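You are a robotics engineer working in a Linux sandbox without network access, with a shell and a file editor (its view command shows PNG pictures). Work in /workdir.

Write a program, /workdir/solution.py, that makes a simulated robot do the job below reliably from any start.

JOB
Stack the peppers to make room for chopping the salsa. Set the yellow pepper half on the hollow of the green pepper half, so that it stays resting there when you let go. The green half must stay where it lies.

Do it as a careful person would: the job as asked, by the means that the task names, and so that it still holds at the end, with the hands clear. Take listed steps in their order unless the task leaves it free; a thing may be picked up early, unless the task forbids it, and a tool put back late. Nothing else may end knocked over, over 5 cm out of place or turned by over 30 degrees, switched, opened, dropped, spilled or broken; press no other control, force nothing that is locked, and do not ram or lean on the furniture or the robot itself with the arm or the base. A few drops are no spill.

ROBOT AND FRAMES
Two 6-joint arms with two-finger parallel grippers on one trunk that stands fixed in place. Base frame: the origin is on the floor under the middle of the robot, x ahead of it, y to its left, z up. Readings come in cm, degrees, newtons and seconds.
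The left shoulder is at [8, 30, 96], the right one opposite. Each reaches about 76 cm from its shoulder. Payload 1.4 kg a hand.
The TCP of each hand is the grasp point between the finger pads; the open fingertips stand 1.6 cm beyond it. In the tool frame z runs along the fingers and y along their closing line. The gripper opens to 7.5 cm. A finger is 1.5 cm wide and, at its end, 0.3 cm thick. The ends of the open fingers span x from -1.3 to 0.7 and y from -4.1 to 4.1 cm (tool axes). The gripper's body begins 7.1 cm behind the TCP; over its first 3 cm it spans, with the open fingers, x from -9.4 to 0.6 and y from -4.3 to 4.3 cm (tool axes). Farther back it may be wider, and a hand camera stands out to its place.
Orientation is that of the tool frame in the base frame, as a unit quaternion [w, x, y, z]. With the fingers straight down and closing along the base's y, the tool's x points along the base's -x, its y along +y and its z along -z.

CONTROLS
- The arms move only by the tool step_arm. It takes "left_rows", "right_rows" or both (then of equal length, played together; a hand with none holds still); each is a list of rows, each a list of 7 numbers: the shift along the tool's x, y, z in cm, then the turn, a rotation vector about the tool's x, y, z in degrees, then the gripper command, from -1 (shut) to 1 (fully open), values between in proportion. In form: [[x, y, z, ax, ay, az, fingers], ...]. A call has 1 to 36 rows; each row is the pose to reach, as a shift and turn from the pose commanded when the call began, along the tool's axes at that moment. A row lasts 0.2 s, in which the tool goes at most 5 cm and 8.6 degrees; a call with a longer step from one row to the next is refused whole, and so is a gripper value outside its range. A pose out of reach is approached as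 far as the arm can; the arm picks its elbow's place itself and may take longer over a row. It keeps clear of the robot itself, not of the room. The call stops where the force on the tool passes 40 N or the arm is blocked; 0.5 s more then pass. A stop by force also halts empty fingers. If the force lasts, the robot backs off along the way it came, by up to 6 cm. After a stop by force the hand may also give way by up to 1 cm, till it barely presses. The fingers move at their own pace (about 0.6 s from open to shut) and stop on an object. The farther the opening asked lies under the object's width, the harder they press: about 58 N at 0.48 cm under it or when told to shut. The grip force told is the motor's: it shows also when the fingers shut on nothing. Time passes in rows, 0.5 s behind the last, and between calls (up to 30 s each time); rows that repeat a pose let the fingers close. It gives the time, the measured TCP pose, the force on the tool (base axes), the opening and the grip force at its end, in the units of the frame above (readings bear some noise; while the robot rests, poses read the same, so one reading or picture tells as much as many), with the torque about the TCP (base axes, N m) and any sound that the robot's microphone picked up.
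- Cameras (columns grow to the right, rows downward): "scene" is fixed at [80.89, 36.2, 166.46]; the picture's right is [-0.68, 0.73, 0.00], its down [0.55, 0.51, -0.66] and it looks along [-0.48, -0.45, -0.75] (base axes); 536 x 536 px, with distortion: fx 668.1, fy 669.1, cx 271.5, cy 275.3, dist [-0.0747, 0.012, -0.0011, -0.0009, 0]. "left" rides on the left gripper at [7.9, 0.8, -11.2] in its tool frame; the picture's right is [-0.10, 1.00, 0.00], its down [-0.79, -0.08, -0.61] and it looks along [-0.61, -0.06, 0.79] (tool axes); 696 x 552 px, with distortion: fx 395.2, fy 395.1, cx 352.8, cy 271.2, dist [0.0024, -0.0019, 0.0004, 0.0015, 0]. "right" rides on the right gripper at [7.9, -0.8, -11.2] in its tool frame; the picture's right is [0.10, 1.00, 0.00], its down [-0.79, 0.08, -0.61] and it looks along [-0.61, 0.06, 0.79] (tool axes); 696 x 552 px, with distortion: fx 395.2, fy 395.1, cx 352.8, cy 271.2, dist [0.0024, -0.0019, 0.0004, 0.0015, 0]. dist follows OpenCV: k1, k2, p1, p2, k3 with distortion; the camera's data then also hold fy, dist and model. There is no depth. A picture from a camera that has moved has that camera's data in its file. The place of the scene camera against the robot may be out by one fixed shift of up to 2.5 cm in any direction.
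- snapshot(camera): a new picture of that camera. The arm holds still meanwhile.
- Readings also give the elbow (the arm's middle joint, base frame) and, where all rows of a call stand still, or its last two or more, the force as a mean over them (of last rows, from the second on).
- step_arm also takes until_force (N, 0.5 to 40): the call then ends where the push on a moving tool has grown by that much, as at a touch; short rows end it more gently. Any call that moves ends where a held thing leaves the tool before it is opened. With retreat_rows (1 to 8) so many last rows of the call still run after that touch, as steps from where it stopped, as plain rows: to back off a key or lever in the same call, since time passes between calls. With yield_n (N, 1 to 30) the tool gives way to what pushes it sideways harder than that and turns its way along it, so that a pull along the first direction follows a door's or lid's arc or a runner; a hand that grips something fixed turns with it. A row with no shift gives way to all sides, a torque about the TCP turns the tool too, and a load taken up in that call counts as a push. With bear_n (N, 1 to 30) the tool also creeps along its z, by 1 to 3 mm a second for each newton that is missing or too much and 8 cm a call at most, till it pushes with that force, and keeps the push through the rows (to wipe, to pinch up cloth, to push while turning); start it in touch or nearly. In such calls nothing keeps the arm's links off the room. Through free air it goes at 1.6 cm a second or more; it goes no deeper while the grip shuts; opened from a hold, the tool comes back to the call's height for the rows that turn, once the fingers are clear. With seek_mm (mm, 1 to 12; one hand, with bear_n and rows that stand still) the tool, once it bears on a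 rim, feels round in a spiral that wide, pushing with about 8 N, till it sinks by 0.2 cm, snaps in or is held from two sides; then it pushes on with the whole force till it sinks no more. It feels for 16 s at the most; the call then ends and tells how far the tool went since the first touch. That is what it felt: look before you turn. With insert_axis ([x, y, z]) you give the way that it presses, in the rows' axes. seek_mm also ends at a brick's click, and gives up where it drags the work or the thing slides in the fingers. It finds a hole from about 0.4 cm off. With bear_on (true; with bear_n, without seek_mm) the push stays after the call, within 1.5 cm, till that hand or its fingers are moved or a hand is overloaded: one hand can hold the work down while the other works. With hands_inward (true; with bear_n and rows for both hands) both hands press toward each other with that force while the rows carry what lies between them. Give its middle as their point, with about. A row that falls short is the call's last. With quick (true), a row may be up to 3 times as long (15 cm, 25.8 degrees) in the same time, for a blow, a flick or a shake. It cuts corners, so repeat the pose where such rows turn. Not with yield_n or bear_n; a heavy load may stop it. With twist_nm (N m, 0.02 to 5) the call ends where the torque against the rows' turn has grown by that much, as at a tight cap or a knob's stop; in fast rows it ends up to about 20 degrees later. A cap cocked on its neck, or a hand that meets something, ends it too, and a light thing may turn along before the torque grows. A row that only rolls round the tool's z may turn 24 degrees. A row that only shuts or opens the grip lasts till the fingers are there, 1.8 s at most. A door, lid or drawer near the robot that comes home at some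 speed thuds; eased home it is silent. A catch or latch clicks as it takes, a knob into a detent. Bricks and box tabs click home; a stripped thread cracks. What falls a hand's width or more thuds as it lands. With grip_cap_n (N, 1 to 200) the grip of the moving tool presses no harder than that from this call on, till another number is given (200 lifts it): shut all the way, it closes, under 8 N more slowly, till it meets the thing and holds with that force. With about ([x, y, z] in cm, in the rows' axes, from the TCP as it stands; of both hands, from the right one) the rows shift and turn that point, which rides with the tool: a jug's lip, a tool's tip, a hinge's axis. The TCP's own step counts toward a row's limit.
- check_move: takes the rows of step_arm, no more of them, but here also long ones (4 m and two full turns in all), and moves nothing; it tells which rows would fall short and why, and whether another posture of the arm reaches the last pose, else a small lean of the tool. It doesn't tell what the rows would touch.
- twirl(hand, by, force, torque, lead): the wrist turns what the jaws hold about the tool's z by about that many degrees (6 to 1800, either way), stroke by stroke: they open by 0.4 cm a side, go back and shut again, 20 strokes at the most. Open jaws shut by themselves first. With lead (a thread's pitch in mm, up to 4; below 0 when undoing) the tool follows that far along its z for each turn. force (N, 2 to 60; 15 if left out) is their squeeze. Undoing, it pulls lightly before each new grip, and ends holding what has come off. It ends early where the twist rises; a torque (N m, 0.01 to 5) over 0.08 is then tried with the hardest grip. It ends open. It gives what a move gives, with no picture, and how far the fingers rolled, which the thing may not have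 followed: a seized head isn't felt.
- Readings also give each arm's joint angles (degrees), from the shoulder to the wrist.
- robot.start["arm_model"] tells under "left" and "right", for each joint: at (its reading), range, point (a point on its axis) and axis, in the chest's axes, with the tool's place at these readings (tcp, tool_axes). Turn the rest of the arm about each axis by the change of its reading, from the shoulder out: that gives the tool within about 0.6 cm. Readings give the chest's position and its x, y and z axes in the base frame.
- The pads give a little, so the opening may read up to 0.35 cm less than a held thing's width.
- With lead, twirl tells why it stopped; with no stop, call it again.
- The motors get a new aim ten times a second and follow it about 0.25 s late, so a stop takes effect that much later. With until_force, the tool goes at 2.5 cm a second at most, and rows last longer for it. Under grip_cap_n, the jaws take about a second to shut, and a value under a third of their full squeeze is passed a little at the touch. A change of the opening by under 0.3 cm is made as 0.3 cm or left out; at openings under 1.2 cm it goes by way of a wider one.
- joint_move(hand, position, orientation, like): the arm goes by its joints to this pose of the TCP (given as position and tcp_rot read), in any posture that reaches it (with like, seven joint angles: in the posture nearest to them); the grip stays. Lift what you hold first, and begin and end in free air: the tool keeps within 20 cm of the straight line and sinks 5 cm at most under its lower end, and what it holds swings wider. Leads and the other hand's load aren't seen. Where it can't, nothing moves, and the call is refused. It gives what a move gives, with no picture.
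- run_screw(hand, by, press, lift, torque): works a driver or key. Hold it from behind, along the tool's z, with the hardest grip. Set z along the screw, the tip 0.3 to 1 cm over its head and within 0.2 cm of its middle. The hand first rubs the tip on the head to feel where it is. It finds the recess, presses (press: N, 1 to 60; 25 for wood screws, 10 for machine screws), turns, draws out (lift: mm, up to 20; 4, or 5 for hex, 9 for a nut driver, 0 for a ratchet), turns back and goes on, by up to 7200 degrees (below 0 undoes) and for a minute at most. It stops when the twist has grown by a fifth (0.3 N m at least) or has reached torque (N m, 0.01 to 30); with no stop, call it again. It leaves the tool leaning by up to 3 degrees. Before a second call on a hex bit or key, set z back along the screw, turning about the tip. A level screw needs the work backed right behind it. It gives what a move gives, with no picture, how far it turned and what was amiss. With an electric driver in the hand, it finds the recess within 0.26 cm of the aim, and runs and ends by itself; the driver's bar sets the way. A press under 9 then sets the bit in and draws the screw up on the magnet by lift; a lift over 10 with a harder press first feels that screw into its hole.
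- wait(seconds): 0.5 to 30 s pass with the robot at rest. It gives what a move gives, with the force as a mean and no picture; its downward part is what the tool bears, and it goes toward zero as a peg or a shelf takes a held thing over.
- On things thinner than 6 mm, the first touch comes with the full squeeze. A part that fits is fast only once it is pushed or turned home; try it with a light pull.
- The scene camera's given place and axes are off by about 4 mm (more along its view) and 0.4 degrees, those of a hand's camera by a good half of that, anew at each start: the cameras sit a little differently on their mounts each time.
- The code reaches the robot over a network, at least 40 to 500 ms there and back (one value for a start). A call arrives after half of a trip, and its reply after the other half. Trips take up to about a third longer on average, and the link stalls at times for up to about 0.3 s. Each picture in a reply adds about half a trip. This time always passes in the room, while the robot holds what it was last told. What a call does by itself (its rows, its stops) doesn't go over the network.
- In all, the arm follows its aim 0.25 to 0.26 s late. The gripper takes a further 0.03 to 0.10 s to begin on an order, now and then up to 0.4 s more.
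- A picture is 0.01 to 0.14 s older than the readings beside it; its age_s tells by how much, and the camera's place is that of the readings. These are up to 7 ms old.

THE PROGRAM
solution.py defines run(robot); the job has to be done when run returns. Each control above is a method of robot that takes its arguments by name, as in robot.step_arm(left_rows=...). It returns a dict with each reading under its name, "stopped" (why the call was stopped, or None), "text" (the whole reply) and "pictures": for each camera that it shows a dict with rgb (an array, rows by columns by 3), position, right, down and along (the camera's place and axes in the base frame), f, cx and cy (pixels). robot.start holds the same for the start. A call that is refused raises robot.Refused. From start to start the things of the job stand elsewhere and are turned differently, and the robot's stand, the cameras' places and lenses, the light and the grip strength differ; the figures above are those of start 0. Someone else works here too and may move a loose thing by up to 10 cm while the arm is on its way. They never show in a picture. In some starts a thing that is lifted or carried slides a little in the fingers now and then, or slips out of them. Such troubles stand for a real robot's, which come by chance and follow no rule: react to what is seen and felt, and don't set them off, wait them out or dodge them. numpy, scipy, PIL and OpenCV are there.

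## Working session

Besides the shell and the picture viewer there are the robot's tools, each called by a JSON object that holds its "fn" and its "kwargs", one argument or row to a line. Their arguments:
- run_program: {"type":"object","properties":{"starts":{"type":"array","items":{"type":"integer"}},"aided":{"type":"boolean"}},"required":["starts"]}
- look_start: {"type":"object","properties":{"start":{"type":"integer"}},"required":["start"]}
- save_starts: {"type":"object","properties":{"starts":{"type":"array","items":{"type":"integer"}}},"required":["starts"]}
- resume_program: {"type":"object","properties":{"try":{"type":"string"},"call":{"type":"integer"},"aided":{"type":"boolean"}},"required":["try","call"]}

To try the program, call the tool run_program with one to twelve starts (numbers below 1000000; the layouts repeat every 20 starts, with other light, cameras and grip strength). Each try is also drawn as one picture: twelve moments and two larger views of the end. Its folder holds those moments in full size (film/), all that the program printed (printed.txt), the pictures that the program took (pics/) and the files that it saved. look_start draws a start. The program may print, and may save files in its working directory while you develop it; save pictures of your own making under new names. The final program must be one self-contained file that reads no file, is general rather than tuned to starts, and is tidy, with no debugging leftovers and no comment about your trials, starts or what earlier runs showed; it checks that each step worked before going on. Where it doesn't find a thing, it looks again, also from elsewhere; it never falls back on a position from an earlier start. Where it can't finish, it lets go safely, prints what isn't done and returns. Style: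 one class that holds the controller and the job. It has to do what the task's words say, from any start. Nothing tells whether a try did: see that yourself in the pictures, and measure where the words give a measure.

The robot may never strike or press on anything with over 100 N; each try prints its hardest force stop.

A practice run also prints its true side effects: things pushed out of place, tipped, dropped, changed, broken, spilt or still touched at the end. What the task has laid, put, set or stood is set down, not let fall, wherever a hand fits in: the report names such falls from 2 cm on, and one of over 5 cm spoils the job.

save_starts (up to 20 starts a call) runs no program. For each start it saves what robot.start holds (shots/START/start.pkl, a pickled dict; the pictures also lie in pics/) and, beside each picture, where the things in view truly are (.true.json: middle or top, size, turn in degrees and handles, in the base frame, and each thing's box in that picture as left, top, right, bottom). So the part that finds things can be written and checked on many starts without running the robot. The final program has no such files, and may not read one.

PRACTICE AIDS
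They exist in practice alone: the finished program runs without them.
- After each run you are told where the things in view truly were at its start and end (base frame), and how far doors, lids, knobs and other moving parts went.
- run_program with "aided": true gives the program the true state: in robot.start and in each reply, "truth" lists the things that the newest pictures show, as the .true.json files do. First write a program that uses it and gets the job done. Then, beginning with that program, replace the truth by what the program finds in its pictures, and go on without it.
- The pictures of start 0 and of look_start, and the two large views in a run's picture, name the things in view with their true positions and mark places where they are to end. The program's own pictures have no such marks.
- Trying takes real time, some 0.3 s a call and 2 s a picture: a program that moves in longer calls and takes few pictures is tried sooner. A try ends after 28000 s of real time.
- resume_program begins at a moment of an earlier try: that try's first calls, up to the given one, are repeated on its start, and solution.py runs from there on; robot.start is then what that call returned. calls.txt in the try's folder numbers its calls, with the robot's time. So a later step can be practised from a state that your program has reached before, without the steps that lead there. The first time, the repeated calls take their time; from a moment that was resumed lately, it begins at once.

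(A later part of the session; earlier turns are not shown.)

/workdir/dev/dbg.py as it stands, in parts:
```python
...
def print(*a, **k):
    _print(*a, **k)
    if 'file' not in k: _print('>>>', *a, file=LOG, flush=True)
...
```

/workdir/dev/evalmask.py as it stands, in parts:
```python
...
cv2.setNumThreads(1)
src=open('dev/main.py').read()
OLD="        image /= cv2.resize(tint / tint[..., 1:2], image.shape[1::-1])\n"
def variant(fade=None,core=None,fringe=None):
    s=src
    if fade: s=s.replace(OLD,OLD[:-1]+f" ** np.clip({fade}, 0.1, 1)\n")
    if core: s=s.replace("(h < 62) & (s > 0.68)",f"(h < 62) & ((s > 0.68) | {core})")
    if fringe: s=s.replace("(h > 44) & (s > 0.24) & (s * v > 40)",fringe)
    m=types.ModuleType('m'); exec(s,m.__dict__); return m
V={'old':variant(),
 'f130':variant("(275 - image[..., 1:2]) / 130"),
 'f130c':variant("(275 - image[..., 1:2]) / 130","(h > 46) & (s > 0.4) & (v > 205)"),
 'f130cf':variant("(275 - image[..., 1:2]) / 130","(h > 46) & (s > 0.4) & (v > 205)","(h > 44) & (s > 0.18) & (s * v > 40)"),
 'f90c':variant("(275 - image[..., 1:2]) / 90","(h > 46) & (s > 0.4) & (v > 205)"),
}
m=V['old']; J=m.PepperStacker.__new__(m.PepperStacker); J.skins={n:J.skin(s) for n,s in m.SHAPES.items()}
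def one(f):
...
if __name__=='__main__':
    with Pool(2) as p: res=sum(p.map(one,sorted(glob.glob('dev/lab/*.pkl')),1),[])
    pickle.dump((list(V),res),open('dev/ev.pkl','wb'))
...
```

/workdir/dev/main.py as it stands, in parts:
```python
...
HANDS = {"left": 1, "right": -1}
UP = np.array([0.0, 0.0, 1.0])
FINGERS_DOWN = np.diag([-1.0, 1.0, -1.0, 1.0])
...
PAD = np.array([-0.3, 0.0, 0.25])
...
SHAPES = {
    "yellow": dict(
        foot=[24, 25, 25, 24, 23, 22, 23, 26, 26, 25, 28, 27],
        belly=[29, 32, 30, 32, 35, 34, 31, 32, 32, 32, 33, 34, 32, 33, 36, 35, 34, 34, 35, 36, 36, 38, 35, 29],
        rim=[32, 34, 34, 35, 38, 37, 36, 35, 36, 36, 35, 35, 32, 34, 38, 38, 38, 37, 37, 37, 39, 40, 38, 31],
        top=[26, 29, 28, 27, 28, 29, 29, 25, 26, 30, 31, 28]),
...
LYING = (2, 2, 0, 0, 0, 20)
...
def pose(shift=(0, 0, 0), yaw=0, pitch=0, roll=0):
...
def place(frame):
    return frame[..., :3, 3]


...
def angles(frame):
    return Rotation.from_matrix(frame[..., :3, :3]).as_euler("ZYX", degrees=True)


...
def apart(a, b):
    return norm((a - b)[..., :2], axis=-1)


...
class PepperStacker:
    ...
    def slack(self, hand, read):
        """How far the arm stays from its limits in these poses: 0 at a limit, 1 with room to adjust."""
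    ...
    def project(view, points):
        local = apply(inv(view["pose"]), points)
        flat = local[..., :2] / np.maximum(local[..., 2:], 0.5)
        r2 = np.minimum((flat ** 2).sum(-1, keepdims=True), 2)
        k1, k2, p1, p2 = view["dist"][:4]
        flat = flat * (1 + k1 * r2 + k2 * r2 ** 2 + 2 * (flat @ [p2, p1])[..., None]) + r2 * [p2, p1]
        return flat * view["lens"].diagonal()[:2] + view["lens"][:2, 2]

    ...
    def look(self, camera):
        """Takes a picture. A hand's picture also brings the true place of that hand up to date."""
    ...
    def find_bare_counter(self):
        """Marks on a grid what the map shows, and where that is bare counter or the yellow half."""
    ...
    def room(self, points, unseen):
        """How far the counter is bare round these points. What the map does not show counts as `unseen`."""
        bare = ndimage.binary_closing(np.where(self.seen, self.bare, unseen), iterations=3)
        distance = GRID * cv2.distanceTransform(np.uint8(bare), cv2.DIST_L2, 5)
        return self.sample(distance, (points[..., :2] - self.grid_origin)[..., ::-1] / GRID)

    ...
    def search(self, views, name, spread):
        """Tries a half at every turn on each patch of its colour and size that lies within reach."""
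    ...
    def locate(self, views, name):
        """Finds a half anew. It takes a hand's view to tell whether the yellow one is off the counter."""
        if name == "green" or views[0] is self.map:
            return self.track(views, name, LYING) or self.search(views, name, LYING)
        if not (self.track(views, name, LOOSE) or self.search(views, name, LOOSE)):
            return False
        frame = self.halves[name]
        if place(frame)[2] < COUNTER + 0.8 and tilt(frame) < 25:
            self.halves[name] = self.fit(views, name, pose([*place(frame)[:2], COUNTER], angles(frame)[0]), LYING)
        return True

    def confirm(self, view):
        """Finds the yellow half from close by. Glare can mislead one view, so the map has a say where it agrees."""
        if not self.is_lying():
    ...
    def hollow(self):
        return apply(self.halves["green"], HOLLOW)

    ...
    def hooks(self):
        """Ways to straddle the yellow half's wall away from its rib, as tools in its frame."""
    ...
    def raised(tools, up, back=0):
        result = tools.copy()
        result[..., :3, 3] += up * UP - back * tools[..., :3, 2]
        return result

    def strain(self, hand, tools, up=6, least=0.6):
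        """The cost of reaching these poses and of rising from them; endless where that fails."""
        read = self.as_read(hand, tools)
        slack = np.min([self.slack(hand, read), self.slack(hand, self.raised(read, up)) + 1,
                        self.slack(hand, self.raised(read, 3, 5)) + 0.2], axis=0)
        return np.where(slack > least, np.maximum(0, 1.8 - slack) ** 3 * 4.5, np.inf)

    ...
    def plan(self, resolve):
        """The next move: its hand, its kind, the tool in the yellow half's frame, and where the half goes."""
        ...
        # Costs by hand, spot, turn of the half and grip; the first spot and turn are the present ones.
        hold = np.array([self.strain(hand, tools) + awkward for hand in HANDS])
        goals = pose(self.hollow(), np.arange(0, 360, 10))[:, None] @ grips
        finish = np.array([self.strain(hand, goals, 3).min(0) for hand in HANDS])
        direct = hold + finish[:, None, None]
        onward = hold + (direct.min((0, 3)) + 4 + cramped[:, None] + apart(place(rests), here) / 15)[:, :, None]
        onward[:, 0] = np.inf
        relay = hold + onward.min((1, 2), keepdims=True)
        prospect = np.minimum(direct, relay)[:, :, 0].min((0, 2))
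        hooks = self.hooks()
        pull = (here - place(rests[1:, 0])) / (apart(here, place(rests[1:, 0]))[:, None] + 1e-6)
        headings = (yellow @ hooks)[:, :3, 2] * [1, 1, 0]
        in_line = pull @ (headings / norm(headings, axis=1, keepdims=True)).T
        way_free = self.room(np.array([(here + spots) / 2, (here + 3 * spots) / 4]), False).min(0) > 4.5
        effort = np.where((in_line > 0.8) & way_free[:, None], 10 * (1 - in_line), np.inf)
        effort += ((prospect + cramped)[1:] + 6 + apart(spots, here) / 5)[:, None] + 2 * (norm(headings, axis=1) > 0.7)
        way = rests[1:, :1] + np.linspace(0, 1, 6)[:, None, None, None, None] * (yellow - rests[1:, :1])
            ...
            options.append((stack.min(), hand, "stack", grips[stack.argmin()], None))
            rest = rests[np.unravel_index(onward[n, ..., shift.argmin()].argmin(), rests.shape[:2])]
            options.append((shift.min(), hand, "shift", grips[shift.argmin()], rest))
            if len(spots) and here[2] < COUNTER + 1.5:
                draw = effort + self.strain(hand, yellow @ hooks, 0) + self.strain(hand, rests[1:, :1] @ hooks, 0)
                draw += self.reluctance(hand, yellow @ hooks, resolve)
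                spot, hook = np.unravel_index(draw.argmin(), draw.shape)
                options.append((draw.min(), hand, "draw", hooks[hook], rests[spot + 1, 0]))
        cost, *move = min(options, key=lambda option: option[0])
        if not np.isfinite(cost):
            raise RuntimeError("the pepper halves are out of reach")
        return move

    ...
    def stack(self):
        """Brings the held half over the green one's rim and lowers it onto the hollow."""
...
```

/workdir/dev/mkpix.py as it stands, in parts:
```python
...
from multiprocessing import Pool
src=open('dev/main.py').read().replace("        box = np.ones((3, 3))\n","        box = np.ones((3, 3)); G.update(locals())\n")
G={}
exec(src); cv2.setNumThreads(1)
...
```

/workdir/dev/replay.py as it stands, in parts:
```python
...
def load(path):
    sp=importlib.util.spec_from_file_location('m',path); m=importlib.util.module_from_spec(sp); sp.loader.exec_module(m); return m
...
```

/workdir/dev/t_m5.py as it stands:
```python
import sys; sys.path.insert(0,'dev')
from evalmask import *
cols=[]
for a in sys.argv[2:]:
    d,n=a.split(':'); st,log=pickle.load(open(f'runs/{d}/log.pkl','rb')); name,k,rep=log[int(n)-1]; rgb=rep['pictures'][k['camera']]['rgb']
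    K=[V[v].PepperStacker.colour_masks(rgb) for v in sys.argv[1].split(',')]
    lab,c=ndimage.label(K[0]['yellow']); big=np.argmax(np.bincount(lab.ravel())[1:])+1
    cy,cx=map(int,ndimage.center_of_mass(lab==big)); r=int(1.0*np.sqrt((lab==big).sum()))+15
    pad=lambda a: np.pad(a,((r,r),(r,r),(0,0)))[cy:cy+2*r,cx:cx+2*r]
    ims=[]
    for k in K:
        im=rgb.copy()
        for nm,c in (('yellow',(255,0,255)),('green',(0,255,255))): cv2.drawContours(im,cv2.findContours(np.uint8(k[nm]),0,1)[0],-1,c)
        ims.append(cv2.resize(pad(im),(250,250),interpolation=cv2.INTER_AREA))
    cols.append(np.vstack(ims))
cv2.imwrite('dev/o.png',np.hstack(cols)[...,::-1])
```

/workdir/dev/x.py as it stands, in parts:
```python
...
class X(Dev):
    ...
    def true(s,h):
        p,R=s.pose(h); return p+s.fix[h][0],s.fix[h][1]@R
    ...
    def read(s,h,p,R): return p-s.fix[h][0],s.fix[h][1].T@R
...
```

View /workdir/dev/o.png

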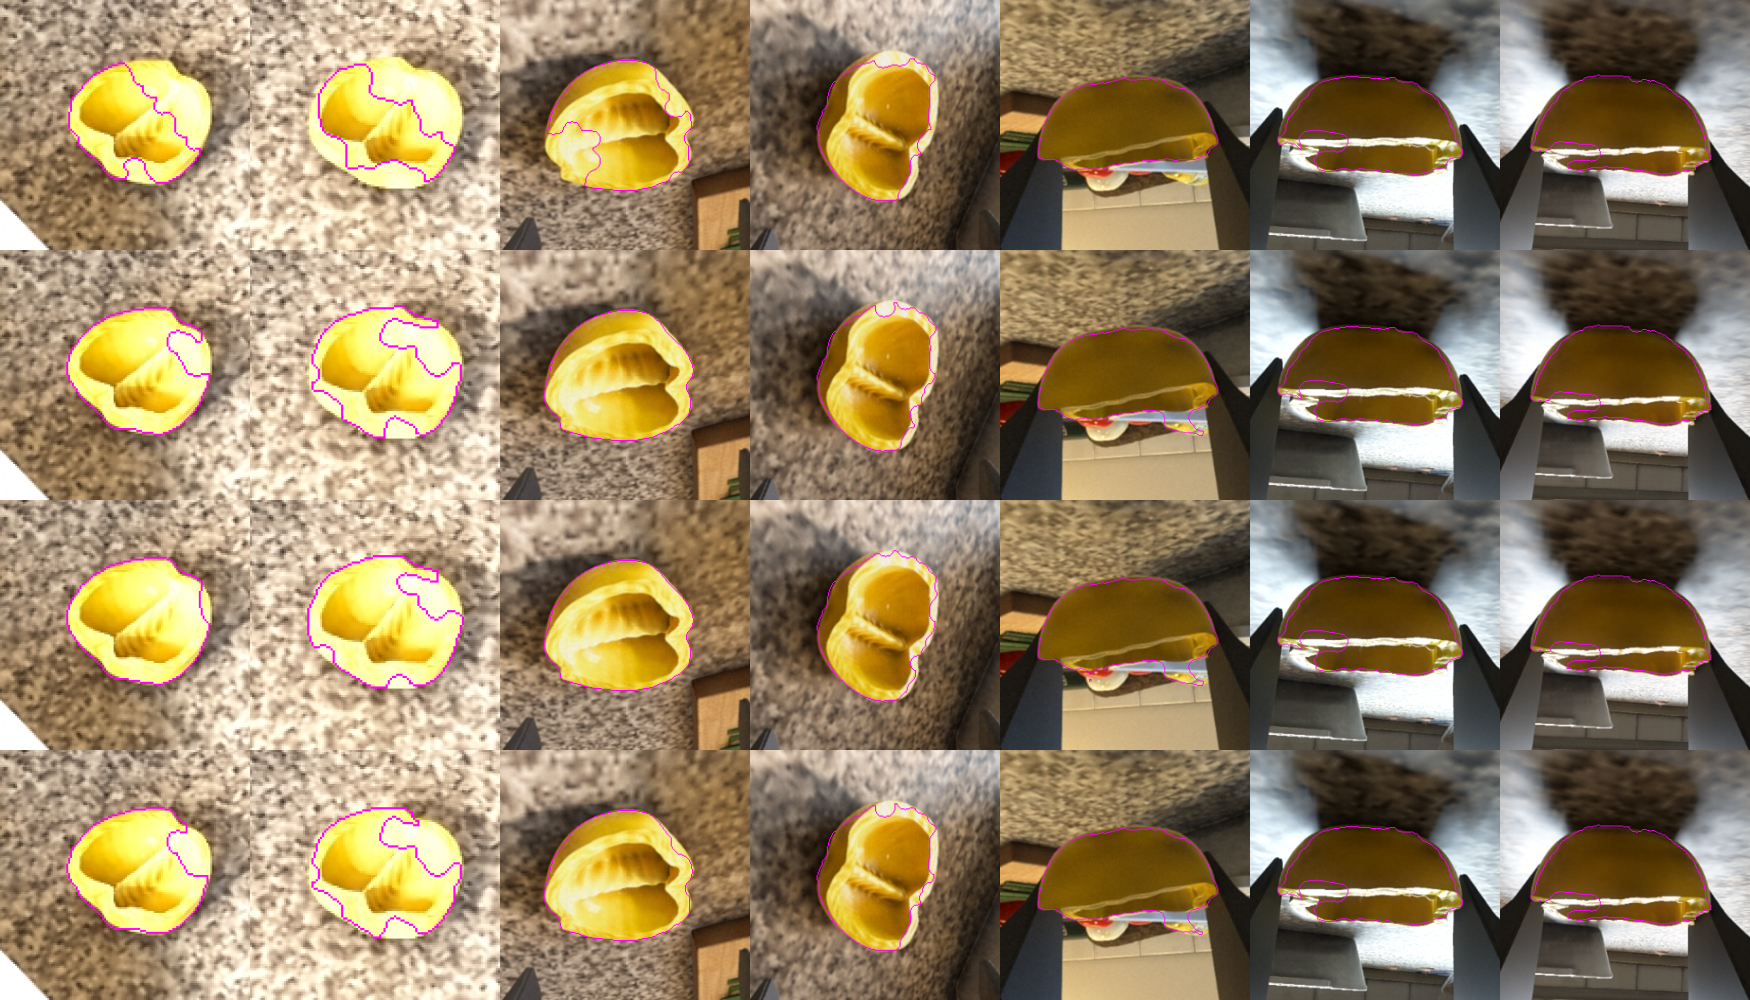

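```bash
cd /workdir && cp dev/main.py dev/main_v048.py && python - <<'EOF'
s=open('dev/main.py').read()
a='''        image /= cv2.resize(tint / tint[..., 1:2], image.shape[1::-1])
        h, s, v = np.moveaxis(cv2.cvtColor(image, cv2.COLOR_RGB2HSV), 2, 0)
        cores = {"yellow": (h > 37) & (h < 62) & (s > 0.68), "green": (h > 76) & (h < 140) & (s > 0.45)}
        fringes = {"yellow": (h < 90) & ((h > 28) & (s > 0.64) | (h > 44) & (s > 0.24) & (s * v > 40)),
'''
b='''        tinted = np.clip((275 - image[..., 1:2]) / 130, 0.1, 1)  # highlights pale towards white, tint and all
        image /= cv2.resize(tint / tint[..., 1:2], image.shape[1::-1]) ** tinted
        h, s, v = np.moveaxis(cv2.cvtColor(image, cv2.COLOR_RGB2HSV), 2, 0)
        cores = {"yellow": (h < 62) & ((h > 37) & (s > 0.68) | (h > 46) & (s > 0.3) & (v > 215)),
                 "green": (h > 76) & (h < 140) & (s > 0.45)}
        fringes = {"yellow": (h < 90) & ((h > 28) & (s > 0.64) | (h > 44) & (s > 0.24 * tinted[..., 0]) & (s * v > 40)),
'''
b=b.replace("(h > 44) & (s > 0.24 * tinted[..., 0]) & (s * v > 40)","(h > 44) & (s > 0.16) & (s * v > 40)")
assert a in s; s=s.replace(a,b)
a='''angles(frame)[0]), LYING)
        return True
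'''
b='''angles(frame)[0]), LYING)
        elif "green" not in self.halves or apart(place(frame), self.hollow()) > 9:
            self.search(views[:1], name, LYING)  # with nothing to lean on, an upright pose that fits is the likelier
        return True
'''
assert a in s; s=s.replace(a,b)
open('dev/main.py','w').write(s)
e=open('dev/evalmask.py').read()
i,j=e.index("V={'old'"),e.index("m=V['old']")
e=e[:i]+"def mod(p):\n    m=types.ModuleType('m'); exec(open(p).read(),m.__dict__); return m\nV={'old':mod('dev/main_v048.py'),'new':mod('dev/main.py')}\n"+e[j:]
e=e.replace("sorted(glob.glob('dev/lab/*.pkl'))","[f for f in sorted(glob.glob('dev/lab/*.pkl')) if '2101' not in f]")
open('dev/evalmask.py','w').write(e)
EOF
python dev/evalmask.py; python dev/t_m5.py old,new 048_start2101:3 048_start2101:99 048_start2101:41 048_start2101:39 048_start2101:116 048_start2101:101 040_start1702:18; cat dev/t_starts.py
```

```text
['old', 'new']
yellow scene 265 miss [0.322 0.203] false [1.426 1.503] p99 [0.079 0.077] max [0.092 0.094]
    ('041_start1734', 62, 'scene') [0.092 0.094]
    ('028_start224', 3, 'scene') [0.081 0.081]
    ('028_start278', 53, 'scene') [0.079 0.079]
    ('026_start6008', 33, 'scene') [0.078 0.047]
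    ('027_start216', 58, 'scene') [0.077 0.077]
    ('028_start323', 55, 'scene') [0.064 0.064]
  w ('028_start258', 60, 'scene') [0.044 0.062]
  w ('026_start30003', 49, 'scene') [0.015 0.033]
  w ('028_start263', 53, 'scene') [0.04  0.055]
  w ('026_start30003', 22, 'scene') [0.026 0.036]
yellow hand 1163 miss [1.325 1.106] false [0.658 0.72 ] p99 [0.087 0.086] max [0.136 0.133]
    ('026_start20018', 35, 'right') [0.136 0.133]
    ('026_start20018', 37, 'right') [0.117 0.101]
    ('026_start20018', 40, 'right') [0.115 0.11 ]
    ('028_start263', 34, 'right') [0.115 0.114]
    ('028_start263', 32, 'right') [0.107 0.107]
    ('028_start278', 34, 'right') [0.101 0.101]
  w ('040_start1702', 18, 'left') [0.009 0.044]
  w ('026_start30003', 19, 'left') [0.022 0.039]
  w ('028_start283', 51, 'right') [0.034 0.049]
  w ('041_start1700', 25, 'left') [0.017 0.029]
green scene 215 miss [0.42  0.396] false [0.403 0.406] p99 [0.041 0.041] max [0.06 0.05]
    ('026_start5007', 3, 'scene') [0.06 0.05]
    ('027_start200', 3, 'scene') [0.05  0.043]
    ('039_start607', 21, 'scene') [0.042 0.042]
    ('048_start2107', 23, 'scene') [0.038 0.038]
    ('028_start252', 5, 'scene') [0.037 0.037]
    ('028_start252', 23, 'scene') [0.034 0.034]
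  w ('029_start164', 3, 'scene') [0.005 0.013]
  w ('026_start10012', 5, 'scene') [0.009 0.009]
  w ('026_start10012', 51, 'scene') [0.001 0.001]
  w ('026_start10012', 25, 'scene') [0.005 0.005]
green hand 206 miss [1.383 1.373] false [0.461 0.46 ] p99 [0.093 0.091] max [0.114 0.114]
    ('027_start203', 45, 'right') [0.114 0.114]
    ('028_start323', 47, 'right') [0.104 0.104]
    ('026_start30003', 68, 'right') [0.094 0.091]
    ('028_start263', 43, 'right') [0.083 0.082]
    ('028_start283', 46, 'right') [0.082 0.08 ]
    ('028_start303', 50, 'right') [0.08 0.08]
  w ('038_start547', 23, 'left') [0.004 0.007]
  w ('040_start1701', 25, 'left') [0.003 0.003]
  w ('040_start1702', 23, 'left') [0.015 0.015]
  w ('039_start632', 60, 'right') [0.022 0.022]
"""offline: finding, registering and planning on saved starts"""
import pickle,sys,time,glob,json
from multiprocessing import Pool
src=open('dev/main.py').read()
for a in sys.argv[1:]:
    if '=>' in a: o,n=a.split('=>'); assert o in src,o; src=src.replace(o,n)
src=src.replace("            if agree.sum() < least:","            view.setdefault('agree',[]).append(int(agree.sum()))\n            if agree.sum() < least:")
exec(src); cv2.setNumThreads(1); np.set_printoptions(precision=1,suppress=True,linewidth=200)
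class R:
    def __init__(s,st): s.start=st
    def snapshot(s,camera): return s.start
def one(s):
    st=pickle.load(open(f'shots/{s}/start.pkl','rb')); J=PepperStacker(R(st)); J.map=J.look('scene'); bad=[]
    T={t['name'].split()[0]:t for t in json.load(open(f'shots/{s}/pics/000_scene.true.json'))['things'] if 'pepper half' in t['name']}
    px=norm(place(J.map['pose'])-[48,0,90])/J.map['lens'][0,0]
    if len(J.calibrated)<2: bad.append(f'calibrated {J.calibrated}')
    for n in ('green','yellow'):
        if not J.locate([J.map],n): bad.append(f'{n} missing (listed {n in T})'); continue
        F=J.halves[n]; m=J.match([J.map],n,F)
        if n not in T: bad.append(f'{n} found but unlisted {place(F)}'); continue
        d=place(F)[:2]-T[n]['centre'][:2]; e=(angles(F)[0]-T[n]['yaw']+180)%360-180
        if n=='yellow': e=(e+90)%180-90
        if norm(d)>3.5 or abs(e)>20 or m<0.86: bad.append(f'{n} off {d} {e:.0f} {m:.2f}')
    ag=[]
    for h in HANDS:
        b=J.sighted[h]; v=J.look(h); ag.append((v.get('agree',[])+[0,0])[1] if J.sighted[h] is not b else 0)
    if max(ag)<60: bad.append(f'register {ag}')
    kind=''
    if len(J.halves)==2:
        J.sighted={h:(np.eye(4),np.eye(4)) for h in HANDS}
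        try: J.find_bare_counter(); m=J.plan(0); kind=m[0][0]+m[1]
        except RuntimeError as e: bad.append(str(e))
    return s,round(px,2),kind,bad
S=[int(a) for a in sys.argv[1:] if a.isdigit()] or sorted(int(d[6:]) for d in glob.glob('shots/*'))
with Pool(2) as p: res=p.map(one,S)
for r in res:
    if r[3]: print(*r)
for k in range(20): print(k,' '.join(r[2] or '-' for r in res if r[0]%20==k))
```

View /workdir/dev/o.png

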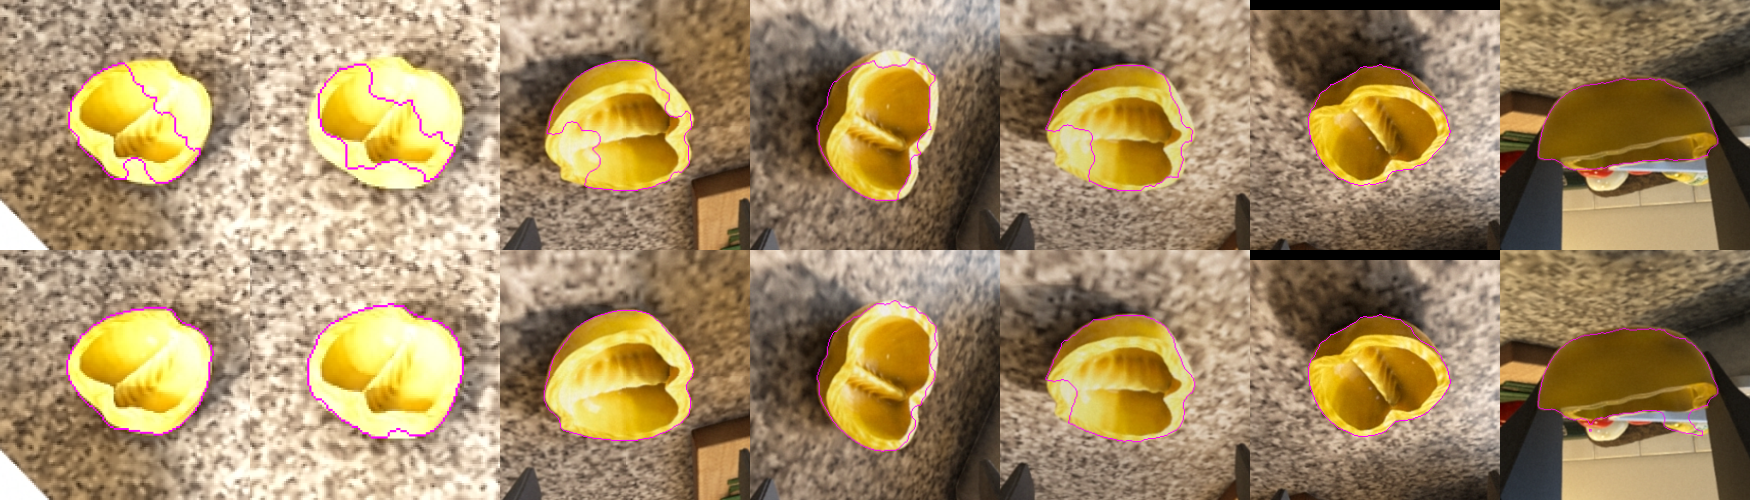

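```bash
cd /workdir && sed -i 's/(s > 0.3) & (v > 215))/(s > 0.3) \& (v > 205))/' dev/main.py && grep -n "v > 205" dev/main.py && python dev/t_m5.py old,new 048_start2101:116 && echo ok
```

```text
296:        cores = {"yellow": (h < 62) & ((h > 37) & (s > 0.68) | (h > 46) & (s > 0.3) & (v > 205)),
ok
```

{"fn": "save_starts", "kwargs": {
  "starts": [3120,3121,3122,3123,3124,3125,3126,3127,3128,3129,3130,3131,3132,3133,3134,3135,3136,3137,3138,3139]
}}

```text
shots/3120: start.pkl, pics/000_scene.true.json, pics/000_right.true.json, pics/000_left.true.json
shots/3121: start.pkl, pics/000_scene.true.json, pics/000_right.true.json, pics/000_left.true.json
shots/3122: start.pkl, pics/000_scene.true.json, pics/000_right.true.json, pics/000_left.true.json
shots/3123: start.pkl, pics/000_scene.true.json, pics/000_right.true.json, pics/000_left.true.json
shots/3124: start.pkl, pics/000_scene.true.json, pics/000_right.true.json, pics/000_left.true.json
shots/3125: start.pkl, pics/000_scene.true.json, pics/000_right.true.json, pics/000_left.true.json
shots/3126: start.pkl, pics/000_scene.true.json, pics/000_right.true.json, pics/000_left.true.json
shots/3127: start.pkl, pics/000_scene.true.json, pics/000_right.true.json, pics/000_left.true.json
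shots/3128: start.pkl, pics/000_scene.true.json, pics/000_right.true.json, pics/000_left.true.json
shots/3129: start.pkl, pics/000_scene.true.json, pics/000_right.true.json, pics/000_left.true.json
shots/3130: start.pkl, pics/000_scene.true.json, pics/000_right.true.json, pics/000_left.true.json
shots/3131: start.pkl, pics/000_scene.true.json, pics/000_right.true.json, pics/000_left.true.json
shots/3132: start.pkl, pics/000_scene.true.json, pics/000_right.true.json, pics/000_left.true.json
shots/3133: start.pkl, pics/000_scene.true.json, pics/000_right.true.json, pics/000_left.true.json
shots/3134: start.pkl, pics/000_scene.true.json, pics/000_right.true.json, pics/000_left.true.json
shots/3135: start.pkl, pics/000_scene.true.json, pics/000_right.true.json, pics/000_left.true.json
shots/3136: start.pkl, pics/000_scene.true.json, pics/000_right.true.json, pics/000_left.true.json
shots/3137: start.pkl, pics/000_scene.true.json, pics/000_right.true.json, pics/000_left.true.json
shots/3138: start.pkl, pics/000_scene.true.json, pics/000_right.true.json, pics/000_left.true.json
shots/3139: start.pkl, pics/000_scene.true.json, pics/000_right.true.json, pics/000_left.true.json
```

{"fn": "save_starts", "kwargs": {
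  "starts": [3140,3141,3142,3143,3144,3145,3146,3147,3148,3149,3150,3151,3152,3153,3154,3155,3156,3157,3158,3159]
}}

```text
shots/3140: start.pkl, pics/000_scene.true.json, pics/000_right.true.json, pics/000_left.true.json
shots/3141: start.pkl, pics/000_scene.true.json, pics/000_right.true.json, pics/000_left.true.json
shots/3142: start.pkl, pics/000_scene.true.json, pics/000_right.true.json, pics/000_left.true.json
shots/3143: start.pkl, pics/000_scene.true.json, pics/000_right.true.json, pics/000_left.true.json
shots/3144: start.pkl, pics/000_scene.true.json, pics/000_right.true.json, pics/000_left.true.json
shots/3145: start.pkl, pics/000_scene.true.json, pics/000_right.true.json, pics/000_left.true.json
shots/3146: start.pkl, pics/000_scene.true.json, pics/000_right.true.json, pics/000_left.true.json
shots/3147: start.pkl, pics/000_scene.true.json, pics/000_right.true.json, pics/000_left.true.json
shots/3148: start.pkl, pics/000_scene.true.json, pics/000_right.true.json, pics/000_left.true.json
shots/3149: start.pkl, pics/000_scene.true.json, pics/000_right.true.json, pics/000_left.true.json
shots/3150: start.pkl, pics/000_scene.true.json, pics/000_right.true.json, pics/000_left.true.json
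shots/3151: start.pkl, pics/000_scene.true.json, pics/000_right.true.json, pics/000_left.true.json
shots/3152: start.pkl, pics/000_scene.true.json, pics/000_right.true.json, pics/000_left.true.json
shots/3153: start.pkl, pics/000_scene.true.json, pics/000_right.true.json, pics/000_left.true.json
shots/3154: start.pkl, pics/000_scene.true.json, pics/000_right.true.json, pics/000_left.true.json
shots/3155: start.pkl, pics/000_scene.true.json, pics/000_right.true.json, pics/000_left.true.json
shots/3156: start.pkl, pics/000_scene.true.json, pics/000_right.true.json, pics/000_left.true.json
shots/3157: start.pkl, pics/000_scene.true.json, pics/000_right.true.json, pics/000_left.true.json
shots/3158: start.pkl, pics/000_scene.true.json, pics/000_right.true.json, pics/000_left.true.json
shots/3159: start.pkl, pics/000_scene.true.json, pics/000_right.true.json, pics/000_left.true.json
```

{"fn": "save_starts", "kwargs": {
  "starts": [3160,3161,3162,3163,3164,3165,3166,3167,3168,3169,3170,3171,3172,3173,3174,3175,3176,3177,3178,3179]
}}

```text
shots/3160: start.pkl, pics/000_scene.true.json, pics/000_right.true.json, pics/000_left.true.json
shots/3161: start.pkl, pics/000_scene.true.json, pics/000_right.true.json, pics/000_left.true.json
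shots/3162: start.pkl, pics/000_scene.true.json, pics/000_right.true.json, pics/000_left.true.json
shots/3163: start.pkl, pics/000_scene.true.json, pics/000_right.true.json, pics/000_left.true.json
shots/3164: start.pkl, pics/000_scene.true.json, pics/000_right.true.json, pics/000_left.true.json
shots/3165: start.pkl, pics/000_scene.true.json, pics/000_right.true.json, pics/000_left.true.json
shots/3166: start.pkl, pics/000_scene.true.json, pics/000_right.true.json, pics/000_left.true.json
shots/3167: start.pkl, pics/000_scene.true.json, pics/000_right.true.json, pics/000_left.true.json
shots/3168: start.pkl, pics/000_scene.true.json, pics/000_right.true.json, pics/000_left.true.json
shots/3169: start.pkl, pics/000_scene.true.json, pics/000_right.true.json, pics/000_left.true.json
shots/3170: start.pkl, pics/000_scene.true.json, pics/000_right.true.json, pics/000_left.true.json
shots/3171: start.pkl, pics/000_scene.true.json, pics/000_right.true.json, pics/000_left.true.json
shots/3172: start.pkl, pics/000_scene.true.json, pics/000_right.true.json, pics/000_left.true.json
shots/3173: start.pkl, pics/000_scene.true.json, pics/000_right.true.json, pics/000_left.true.json
shots/3174: start.pkl, pics/000_scene.true.json, pics/000_right.true.json, pics/000_left.true.json
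shots/3175: start.pkl, pics/000_scene.true.json, pics/000_right.true.json, pics/000_left.true.json
shots/3176: start.pkl, pics/000_scene.true.json, pics/000_right.true.json, pics/000_left.true.json
shots/3177: start.pkl, pics/000_scene.true.json, pics/000_right.true.json, pics/000_left.true.json
shots/3178: start.pkl, pics/000_scene.true.json, pics/000_right.true.json, pics/000_left.true.json
shots/3179: start.pkl, pics/000_scene.true.json, pics/000_right.true.json, pics/000_left.true.json
```

{"fn": "save_starts", "kwargs": {
  "starts": [3180,3181,3182,3183,3184,3185,3186,3187,3188,3189,3190,3191,3192,3193,3194,3195,3196,3197,3198,3199]
}}

```text
shots/3180: start.pkl, pics/000_scene.true.json, pics/000_right.true.json, pics/000_left.true.json
shots/3181: start.pkl, pics/000_scene.true.json, pics/000_right.true.json, pics/000_left.true.json
shots/3182: start.pkl, pics/000_scene.true.json, pics/000_right.true.json, pics/000_left.true.json
shots/3183: start.pkl, pics/000_scene.true.json, pics/000_right.true.json, pics/000_left.true.json
shots/3184: start.pkl, pics/000_scene.true.json, pics/000_right.true.json, pics/000_left.true.json
shots/3185: start.pkl, pics/000_scene.true.json, pics/000_right.true.json, pics/000_left.true.json
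shots/3186: start.pkl, pics/000_scene.true.json, pics/000_right.true.json, pics/000_left.true.json
shots/3187: start.pkl, pics/000_scene.true.json, pics/000_right.true.json, pics/000_left.true.json
shots/3188: start.pkl, pics/000_scene.true.json, pics/000_right.true.json, pics/000_left.true.json
shots/3189: start.pkl, pics/000_scene.true.json, pics/000_right.true.json, pics/000_left.true.json
shots/3190: start.pkl, pics/000_scene.true.json, pics/000_right.true.json, pics/000_left.true.json
shots/3191: start.pkl, pics/000_scene.true.json, pics/000_right.true.json, pics/000_left.true.json
shots/3192: start.pkl, pics/000_scene.true.json, pics/000_right.true.json, pics/000_left.true.json
shots/3193: start.pkl, pics/000_scene.true.json, pics/000_right.true.json, pics/000_left.true.json
shots/3194: start.pkl, pics/000_scene.true.json, pics/000_right.true.json, pics/000_left.true.json
shots/3195: start.pkl, pics/000_scene.true.json, pics/000_right.true.json, pics/000_left.true.json
shots/3196: start.pkl, pics/000_scene.true.json, pics/000_right.true.json, pics/000_left.true.json
shots/3197: start.pkl, pics/000_scene.true.json, pics/000_right.true.json, pics/000_left.true.json
shots/3198: start.pkl, pics/000_scene.true.json, pics/000_right.true.json, pics/000_left.true.json
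shots/3199: start.pkl, pics/000_scene.true.json, pics/000_right.true.json, pics/000_left.true.json
```

```bash
cd /workdir && sed -i 's/^class R:$/class R:\n    Refused=KeyError/' dev/t_starts.py && (time python dev/t_starts.py) > dev/bg.txt 2>&1; cat dev/bg.txt
```

```text
2 0.19 lstack ['register [0, 0]']
3 0.16 ldraw ['register [0, 0]']
12 0.17 ldraw ['register [0, 0]']
13 0.13 lstack ['register [0, 0]']
16 0.13 lshift ['register [0, 0]']
17 0.19 lstack ['register [0, 0]']
18 0.25 rdraw ['register [0, 0]']
502 0.14 lstack ['register [0, 0]']
503 0.15 ldraw ['register [0, 0]']
512 0.13 rdraw ['register [0, 0]']
513 0.12 lstack ['register [0, 0]']
516 0.18 lshift ['register [0, 0]']
517 0.19 lstack ['register [0, 0]']
518 0.19 ldraw ['register [0, 0]']
522 0.19 lstack ['register [0, 0]']
523 0.19 ldraw ['register [0, 0]']
532 0.19 rdraw ['register [0, 0]']
533 0.13 lstack ['register [0, 0]']
536 0.12 lshift ['register [0, 0]']
537 0.19 lstack ['register [0, 0]']
538 0.14 ldraw ['register [0, 0]']
542 0.16 lstack ['register [0, 0]']
543 0.16 rdraw ['register [0, 0]']
552 0.19 rdraw ['register [0, 0]']
553 0.19 lstack ['register [0, 0]']
556 0.25 lshift ['register [0, 0]']
557 0.14 lstack ['register [0, 0]']
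558 0.14 ldraw ['register [0, 0]']
562 0.14 lstack ['register [0, 0]']
563 0.14 ldraw ['register [0, 0]']
572 0.16 rdraw ['register [0, 0]']
573 0.17 lstack ['register [0, 0]']
574 0.21  ['green missing (listed True)']
576 0.13 lshift ['register [0, 0]']
577 0.19 lshift ['register [0, 0]']
578 0.19 ldraw ['register [0, 0]']
581 0.2 lstack ['yellow off [-2.1 -0.2] -76 0.95']
582 0.19 lstack ['register [0, 0]']
583 0.17 ldraw ['register [0, 0]']
588 0.19  ['green missing (listed True)']
592 0.16 rdraw ['register [0, 0]']
593 0.19 lstack ['register [0, 0]']
596 0.18 lshift ['register [0, 0]']
597 0.19 lstack ['register [0, 0]']
598 0.17 rdraw ['register [0, 0]']
602 0.16 lstack ['register [0, 0]']
603 0.19 ldraw ['register [0, 0]']
612 0.13 ldraw ['register [0, 0]']
613 0.17 lstack ['register [0, 0]']
616 0.13 lshift ['register [0, 0]']
617 0.13 lstack ['register [0, 0]']
618 0.13 ldraw ['register [0, 0]']
622 0.16 lstack ['register [0, 0]']
623 0.16 ldraw ['register [0, 0]']
632 0.17 ldraw ['register [0, 0]']
633 0.19 lstack ['register [0, 0]']
636 0.14 lshift ['register [0, 0]']
637 0.13 lstack ['register [0, 0]']
638 0.17 ldraw ['register [0, 0]']
642 0.13 lstack ['register [0, 0]']
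643 0.14 ldraw ['register [0, 0]']
647 0.2  ['green missing (listed True)']
652 0.18 ldraw ['register [0, 0]']
653 0.14 lstack ['register [0, 0]']
656 0.19 lshift ['register [0, 0]']
657 0.17 lstack ['register [0, 0]']
658 0.18 rdraw ['register [0, 0]']
3102 0.19 lstack ['register [0, 0]']
3103 0.15  ['register [0, 0]', 'the pepper halves are out of reach']
3112 0.17 rdraw ['register [0, 0]']
3113 0.13 lstack ['register [0, 0]']
3116 0.13 lshift ['register [0, 0]']
3117 0.17 lstack ['register [0, 0]']
3118 0.19 ldraw ['register [0, 0]']
3122 0.16 lstack ['register [0, 0]']
3123 0.14 ldraw ['register [0, 0]']
3132 0.19 rdraw ['register [0, 0]']
3133 0.19 lstack ['register [0, 0]']
3136 0.19 lshift ['register [0, 0]']
3137 0.13 lstack ['register [0, 0]']
3138 0.17 ldraw ['register [0, 0]']
3142 0.19 lstack ['register [0, 0]']
3143 0.25 ldraw ['register [0, 0]']
3149 0.21 lstack ['green off [2.2 1.7] 2 0.86']
3152 0.14 ldraw ['register [0, 0]']
3153 0.13 lstack ['register [0, 0]']
3154 0.16 rdraw ['yellow off [ 1.7 -0.7] 39 0.92']
3156 0.13 lshift ['register [0, 0]']
3157 0.13 lstack ['register [0, 0]']
3158 0.15 ldraw ['register [0, 0]']
3162 0.14 lstack ['register [0, 0]']
3163 0.16 ldraw ['register [0, 0]']
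3172 0.13 rdraw ['register [0, 0]']
3173 0.17 lstack ['register [0, 0]']
3176 0.14 lshift ['register [0, 0]']
3177 0.17 lstack ['register [0, 0]']
3178 0.17 rdraw ['register [0, 0]']
3182 0.13 lstack ['register [0, 0]']
3183 0.18  ['register [0, 0]', 'the pepper halves are out of reach']
3192 0.16 ldraw ['register [0, 0]']
3193 0.13 lstack ['register [0, 0]']
3196 0.25 lshift ['register [0, 0]']
3197 0.25 lstack ['register [0, 0]']
3198 0.13 rdraw ['register [0, 0]']
0 lshift lshift lshift lshift rdraw lshift lstack rdraw lshift rdraw lshift rdraw lstack lshift
1 lstack lstack lstack lstack lstack lstack lstack lstack lstack lstack lstack lstack lstack lstack
2 lstack lstack lstack lstack lstack lstack lstack lstack lstack lstack lstack lstack lstack lstack
3 ldraw ldraw ldraw rdraw ldraw ldraw ldraw ldraw ldraw - ldraw ldraw ldraw -
4 lstack lstack lstack lstack lstack lstack lstack lstack lstack lstack lstack lstack lstack lstack
5 lstack lstack lstack lstack lstack lstack lstack lstack lstack lstack lstack lstack lstack lstack
6 lstack lstack lstack lstack lstack lstack lstack lstack rstack lstack lstack lstack lstack lstack
7 rdraw rdraw rdraw rdraw rdraw rdraw rdraw rdraw - rdraw rdraw rdraw rdraw rdraw
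8 lstack lstack rstack lshift lstack - lstack lstack rstack lstack lstack lstack lstack lstack
9 lstack lstack lstack lstack lstack lstack lstack lstack lstack lstack lstack lstack lstack lstack
10 rstack rstack rstack rstack rstack rstack rstack rstack rstack rstack rstack rstack rstack rstack
11 rstack rstack rstack rstack rstack rstack rstack rstack rstack rstack rstack rstack rstack rstack
12 ldraw rdraw rdraw rdraw rdraw rdraw ldraw ldraw ldraw rdraw rdraw ldraw rdraw ldraw
13 lstack lstack lstack lstack lstack lstack lstack lstack lstack lstack lstack lstack lstack lstack
14 lshift lstack lshift lshift - lshift lshift lstack lshift lstack lshift rdraw lshift lshift
15 rstack lstack lstack lstack lstack lstack lstack lstack lstack lstack lstack lstack rstack lstack
16 lshift lshift lshift lshift lshift lshift lshift lshift lshift lshift lshift lshift lshift lshift
17 lstack lstack lstack lstack lshift lstack lstack lstack lstack lstack lstack lstack lstack lstack
18 rdraw ldraw ldraw ldraw ldraw rdraw ldraw ldraw rdraw ldraw ldraw ldraw rdraw rdraw
19 lstack lstack lstack lstack lstack lstack lstack lstack lstack lstack lstack lstack lstack lstack

real	7m0.613s
user	13m9.638s
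sys	0m22.096s
```

```bash
cd /workdir && cat > dev/t_far.py <<'EOF'
import pickle,sys,json,glob
src=open('dev/main.py').read().replace("        cost, *move = min(options","        G.update(locals())\n        cost, *move = min(options")
G={}
exec(src); np.set_printoptions(precision=1,suppress=True,linewidth=200)
class R:
    Refused=KeyError
    def __init__(s,st): s.start=st
    def snapshot(s,camera): return s.start
ims=[]
for s in sys.argv[1:]:
    st=pickle.load(open(f'shots/{s}/start.pkl','rb')); J=PepperStacker(R(st)); J.map=J.look('scene')
    T={t['name'].split()[0]:t for t in json.load(open(f'shots/{s}/pics/000_scene.true.json'))['things'] if 'pepper half' in t['name']}
    for n in SHAPES: J.locate([J.map],n)
    J.find_bare_counter()
    try: J.plan(0)
    except RuntimeError: pass
    Y=J.halves['yellow']; hk=Y@J.hooks()
    print(s,'chest',J.chest,'Y',place(Y),round(angles(Y)[0]),T['yellow']['centre'],'G',place(J.halves['green']),[(o[1][0],o[2],round(float(o[0]),1)) for o in G['options'] if o[0]<99],'spots',len(G['spots']),'prospect',np.isfinite(G['prospect']).sum(),'effort',np.isfinite(G['effort']).sum(),'best hook slack',[J.slack(h,hk).max().round(1) for h in HANDS],[np.isfinite(J.strain(h,hk,0)).sum() for h in HANDS])
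    c=[58,0]; g=np.stack(np.broadcast_arrays(c[0]+np.arange(-33,33,.15)[:,None],c[1]+np.arange(-39,39,.15),90),-1); r=J.room(g,False); px=J.project(J.map,g).astype(np.float32)
    im=cv2.remap(J.map['rgb'],px[...,0],px[...,1],1); im[r==0]=im[r==0]*.5+[0,0,100]; im=im[::-1,::-1,::-1].copy(); cv2.putText(im,s,(2,14),0,.5,(0,255,255),1); ims.append(im)
while len(ims)%3: ims.append(ims[0]*0)
cv2.imwrite('dev/o.png',np.vstack([np.hstack(ims[i:i+3]) for i in range(0,len(ims),3)]))
EOF
python dev/t_far.py 3103 3183 3123 3163 3143 543
```

```text
3103 chest [ 0. -0. 96.] Y [69.1  5.3 90. ] -45 [67.0, 7.4, 91.5] G [ 56.  -12.9  90. ] [] spots 22 prospect 0 effort 0 best hook slack [np.float64(0.8), np.float64(0.6)] [np.int64(1), np.int64(0)]
3183 chest [ 0. -0. 96.] Y [68.8  7.5 90. ] -56 [67.0, 7.4, 91.5] G [ 56.  -10.7  90. ] [] spots 52 prospect 0 effort 0 best hook slack [np.float64(2.4), np.float64(0.1)] [np.int64(5), np.int64(0)]
3123 chest [-0. -0. 96.] Y [66.2  9.1 90. ] -57 [67.0, 7.4, 91.5] G [53.2 -9.3 90. ] [('l', 'draw', 11.4), ('r', 'draw', 20.5)] spots 65 prospect 46 effort 943 best hook slack [np.float64(3.4), np.float64(0.6)] [np.int64(11), np.int64(3)]
3163 chest [-0. -0. 96.] Y [68.3  6.4 90. ] -54 [67.0, 7.4, 91.5] G [ 55.5 -12.   90. ] [('l', 'draw', 14.3)] spots 42 prospect 6 effort 265 best hook slack [np.float64(2.1), np.float64(0.6)] [np.int64(3), np.int64(0)]
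3143 chest [ 0.  0. 96.] Y [68.7  6.3 90. ] -55 [67.0, 7.4, 91.5] G [ 55.4 -12.3  90. ] [('l', 'draw', 14.6)] spots 71 prospect 12 effort 224 best hook slack [np.float64(2.3), np.float64(0.4)] [np.int64(4), np.int64(0)]
543 chest [-0.  0. 96.] Y [67.1  5.  90. ] -56 [67.0, 7.4, 91.5] G [ 54.  -13.7  90. ] [('l', 'draw', 39.1), ('r', 'draw', 25.6)] spots 65 prospect 17 effort 335 best hook slack [np.float64(2.2), np.float64(1.4)] [np.int64(4), np.int64(9)]
```

View /workdir/dev/o.png

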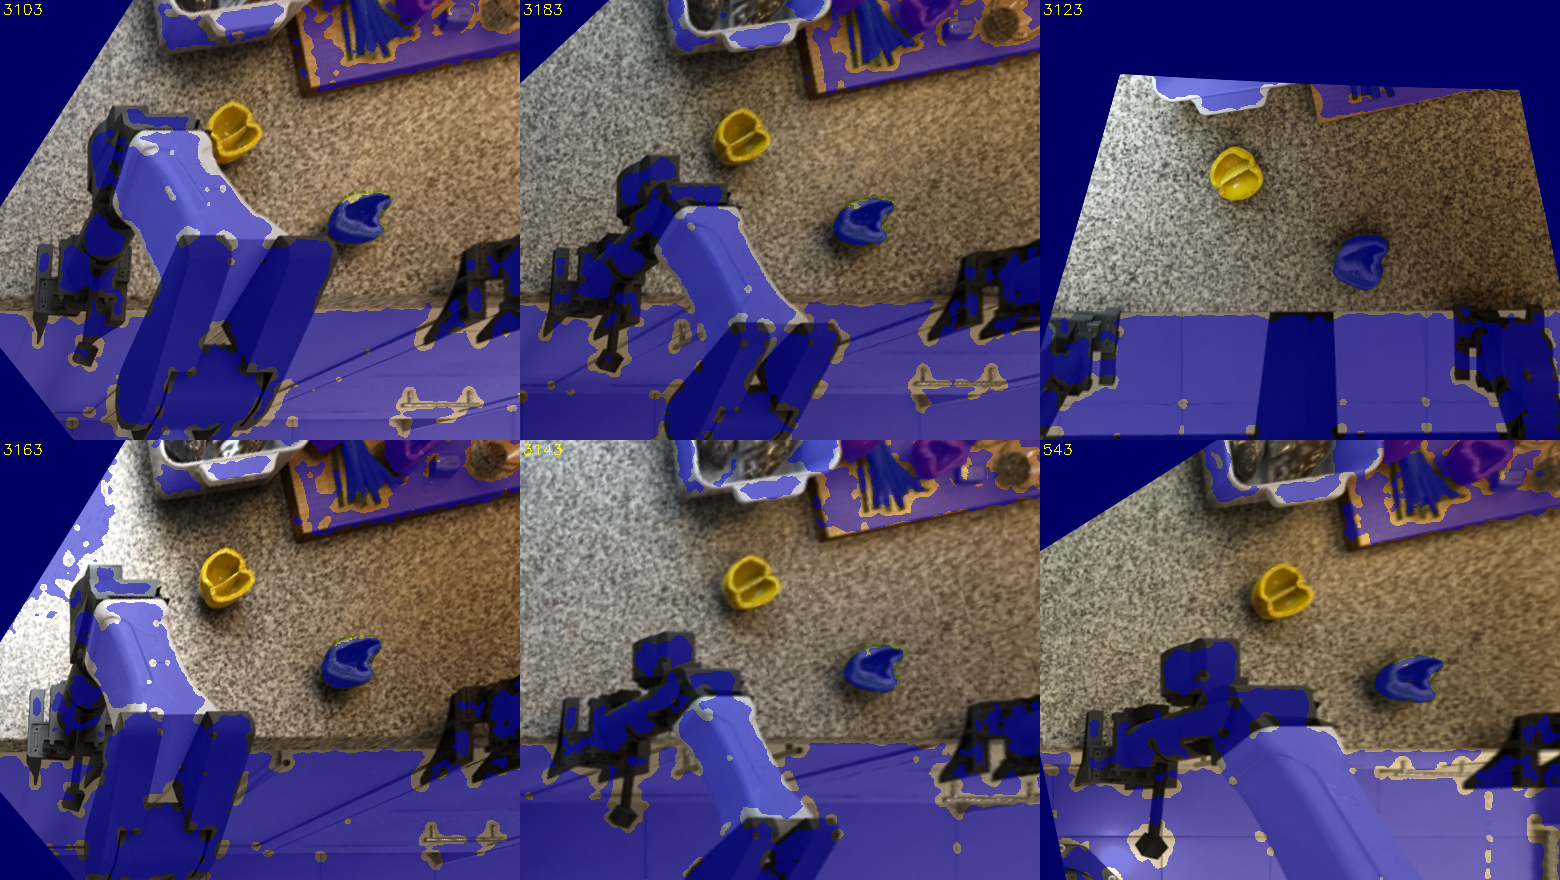

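```bash
cd /workdir && cat > dev/t_reach2.py <<'EOF'
import pickle,sys,json,glob
exec(open('dev/main.py').read()); np.set_printoptions(precision=1,suppress=True,linewidth=200)
class R:
    Refused=KeyError
    def __init__(s,st): s.start=st
J=PepperStacker(R(pickle.load(open('shots/0/start.pkl','rb'))))
def best(p,leans=range(15,46,5)):
    side,lean=np.array(list(itertools.product((90,-90),leans)),float).T
    grips=pose(2.4*UP,side)@pose(pitch=-lean)@FINGERS_DOWN@pose(-PAD)
    g=pose(p,np.arange(0,360,10))[:,None]@grips; out=[]
    for h in HANDS:
        read=g; s=np.min([J.slack(h,read),J.slack(h,J.raised(read,3))+1,J.slack(h,J.raised(read,3,5))+.2],0); out.append(s.max())
    return max(out)
for s in range(20):
    T={}
    for k in (s,500+s,520+s):
        T.update({t['name'].split()[0]:t for t in json.load(open(f'shots/{k}/pics/000_scene.true.json'))['things'] if 'pepper half' in t['name']})
    g=T['green']['centre']; print(s,'Y',T['yellow']['centre'][:2],'G',g[:2],'finish slack',best([g[0],g[1],93.1]).round(1),best([g[0],g[1],93.1],range(15,66,5)).round(1))
for leans in (range(15,46,5),range(15,56,5),range(15,66,5)):
    print(leans)
    for y in (0,5,10,15,20,30):
        print(y,[x for x in np.arange(45,80,.5) if best([x,y,93.1],leans)>.6][-1],end=' | ')
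    print()
EOF
python dev/t_reach2.py
```

```text
0 Y [50.3, 12.1] G [52.2, -13.9] finish slack 6.1 6.1
1 Y [53.6, 23.0] G [45.3, -3.7] finish slack 6.1 6.3
2 Y [59.3, 23.6] G [57.1, 0.5] finish slack 2.3 6.3
3 Y [67.0, 7.4] G [54.4, -10.9] finish slack 5.3 6.3
4 Y [53.6, 27.6] G [51.4, 4.4] finish slack 5.2 6.4
5 Y [49.9, 24.7] G [42.4, -13.4] finish slack 5.6 6.4
6 Y [42.1, 14.8] G [50.8, -10.8] finish slack 6.1 6.1
7 Y [50.8, 6.8] G [48.7, -7.5] finish slack 6.1 6.5
8 Y [42.6, 5.7] G [44.0, -7.8] finish slack 5.9 6.4
9 Y [52.5, 27.4] G [43.8, 1.3] finish slack 6.1 6.1
10 Y [49.0, 8.3] G [47.8, -17.4] finish slack 5.8 5.8
11 Y [38.6, 9.4] G [40.7, -2.1] finish slack 6.0 6.0
12 Y [57.4, 0.7] G [46.4, -3.3] finish slack 6.1 6.3
13 Y [52.8, 4.8] G [47.3, -10.7] finish slack 5.9 6.4
14 Y [51.2, 9.0] G [45.3, -18.6] finish slack 5.6 5.6
15 Y [36.3, 13.4] G [40.2, -8.6] finish slack 5.7 6.3
16 Y [51.1, 10.7] G [50.8, -19.3] finish slack 6.0 6.0
17 Y [57.8, 15.0] G [49.7, -11.1] finish slack 6.1 6.1
18 Y [63.2, 7.2] G [50.2, -21.4] finish slack 5.9 5.9
19 Y [48.1, 1.3] G [43.8, -14.6] finish slack 5.7 6.4
range(15, 46, 5)
0 61.0 | 5 63.5 | 10 65.0 | 15 66.5 | 20 67.5 | 30 68.5 | 
range(15, 56, 5)
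0 65.5 | 5 68.0 | 10 70.0 | 15 71.0 | 20 72.0 | 30 73.0 | 
range(15, 66, 5)
0 70.0 | 5 72.0 | 10 73.5 | 15 75.0 | 20 76.0 | 30 76.5 | 
```

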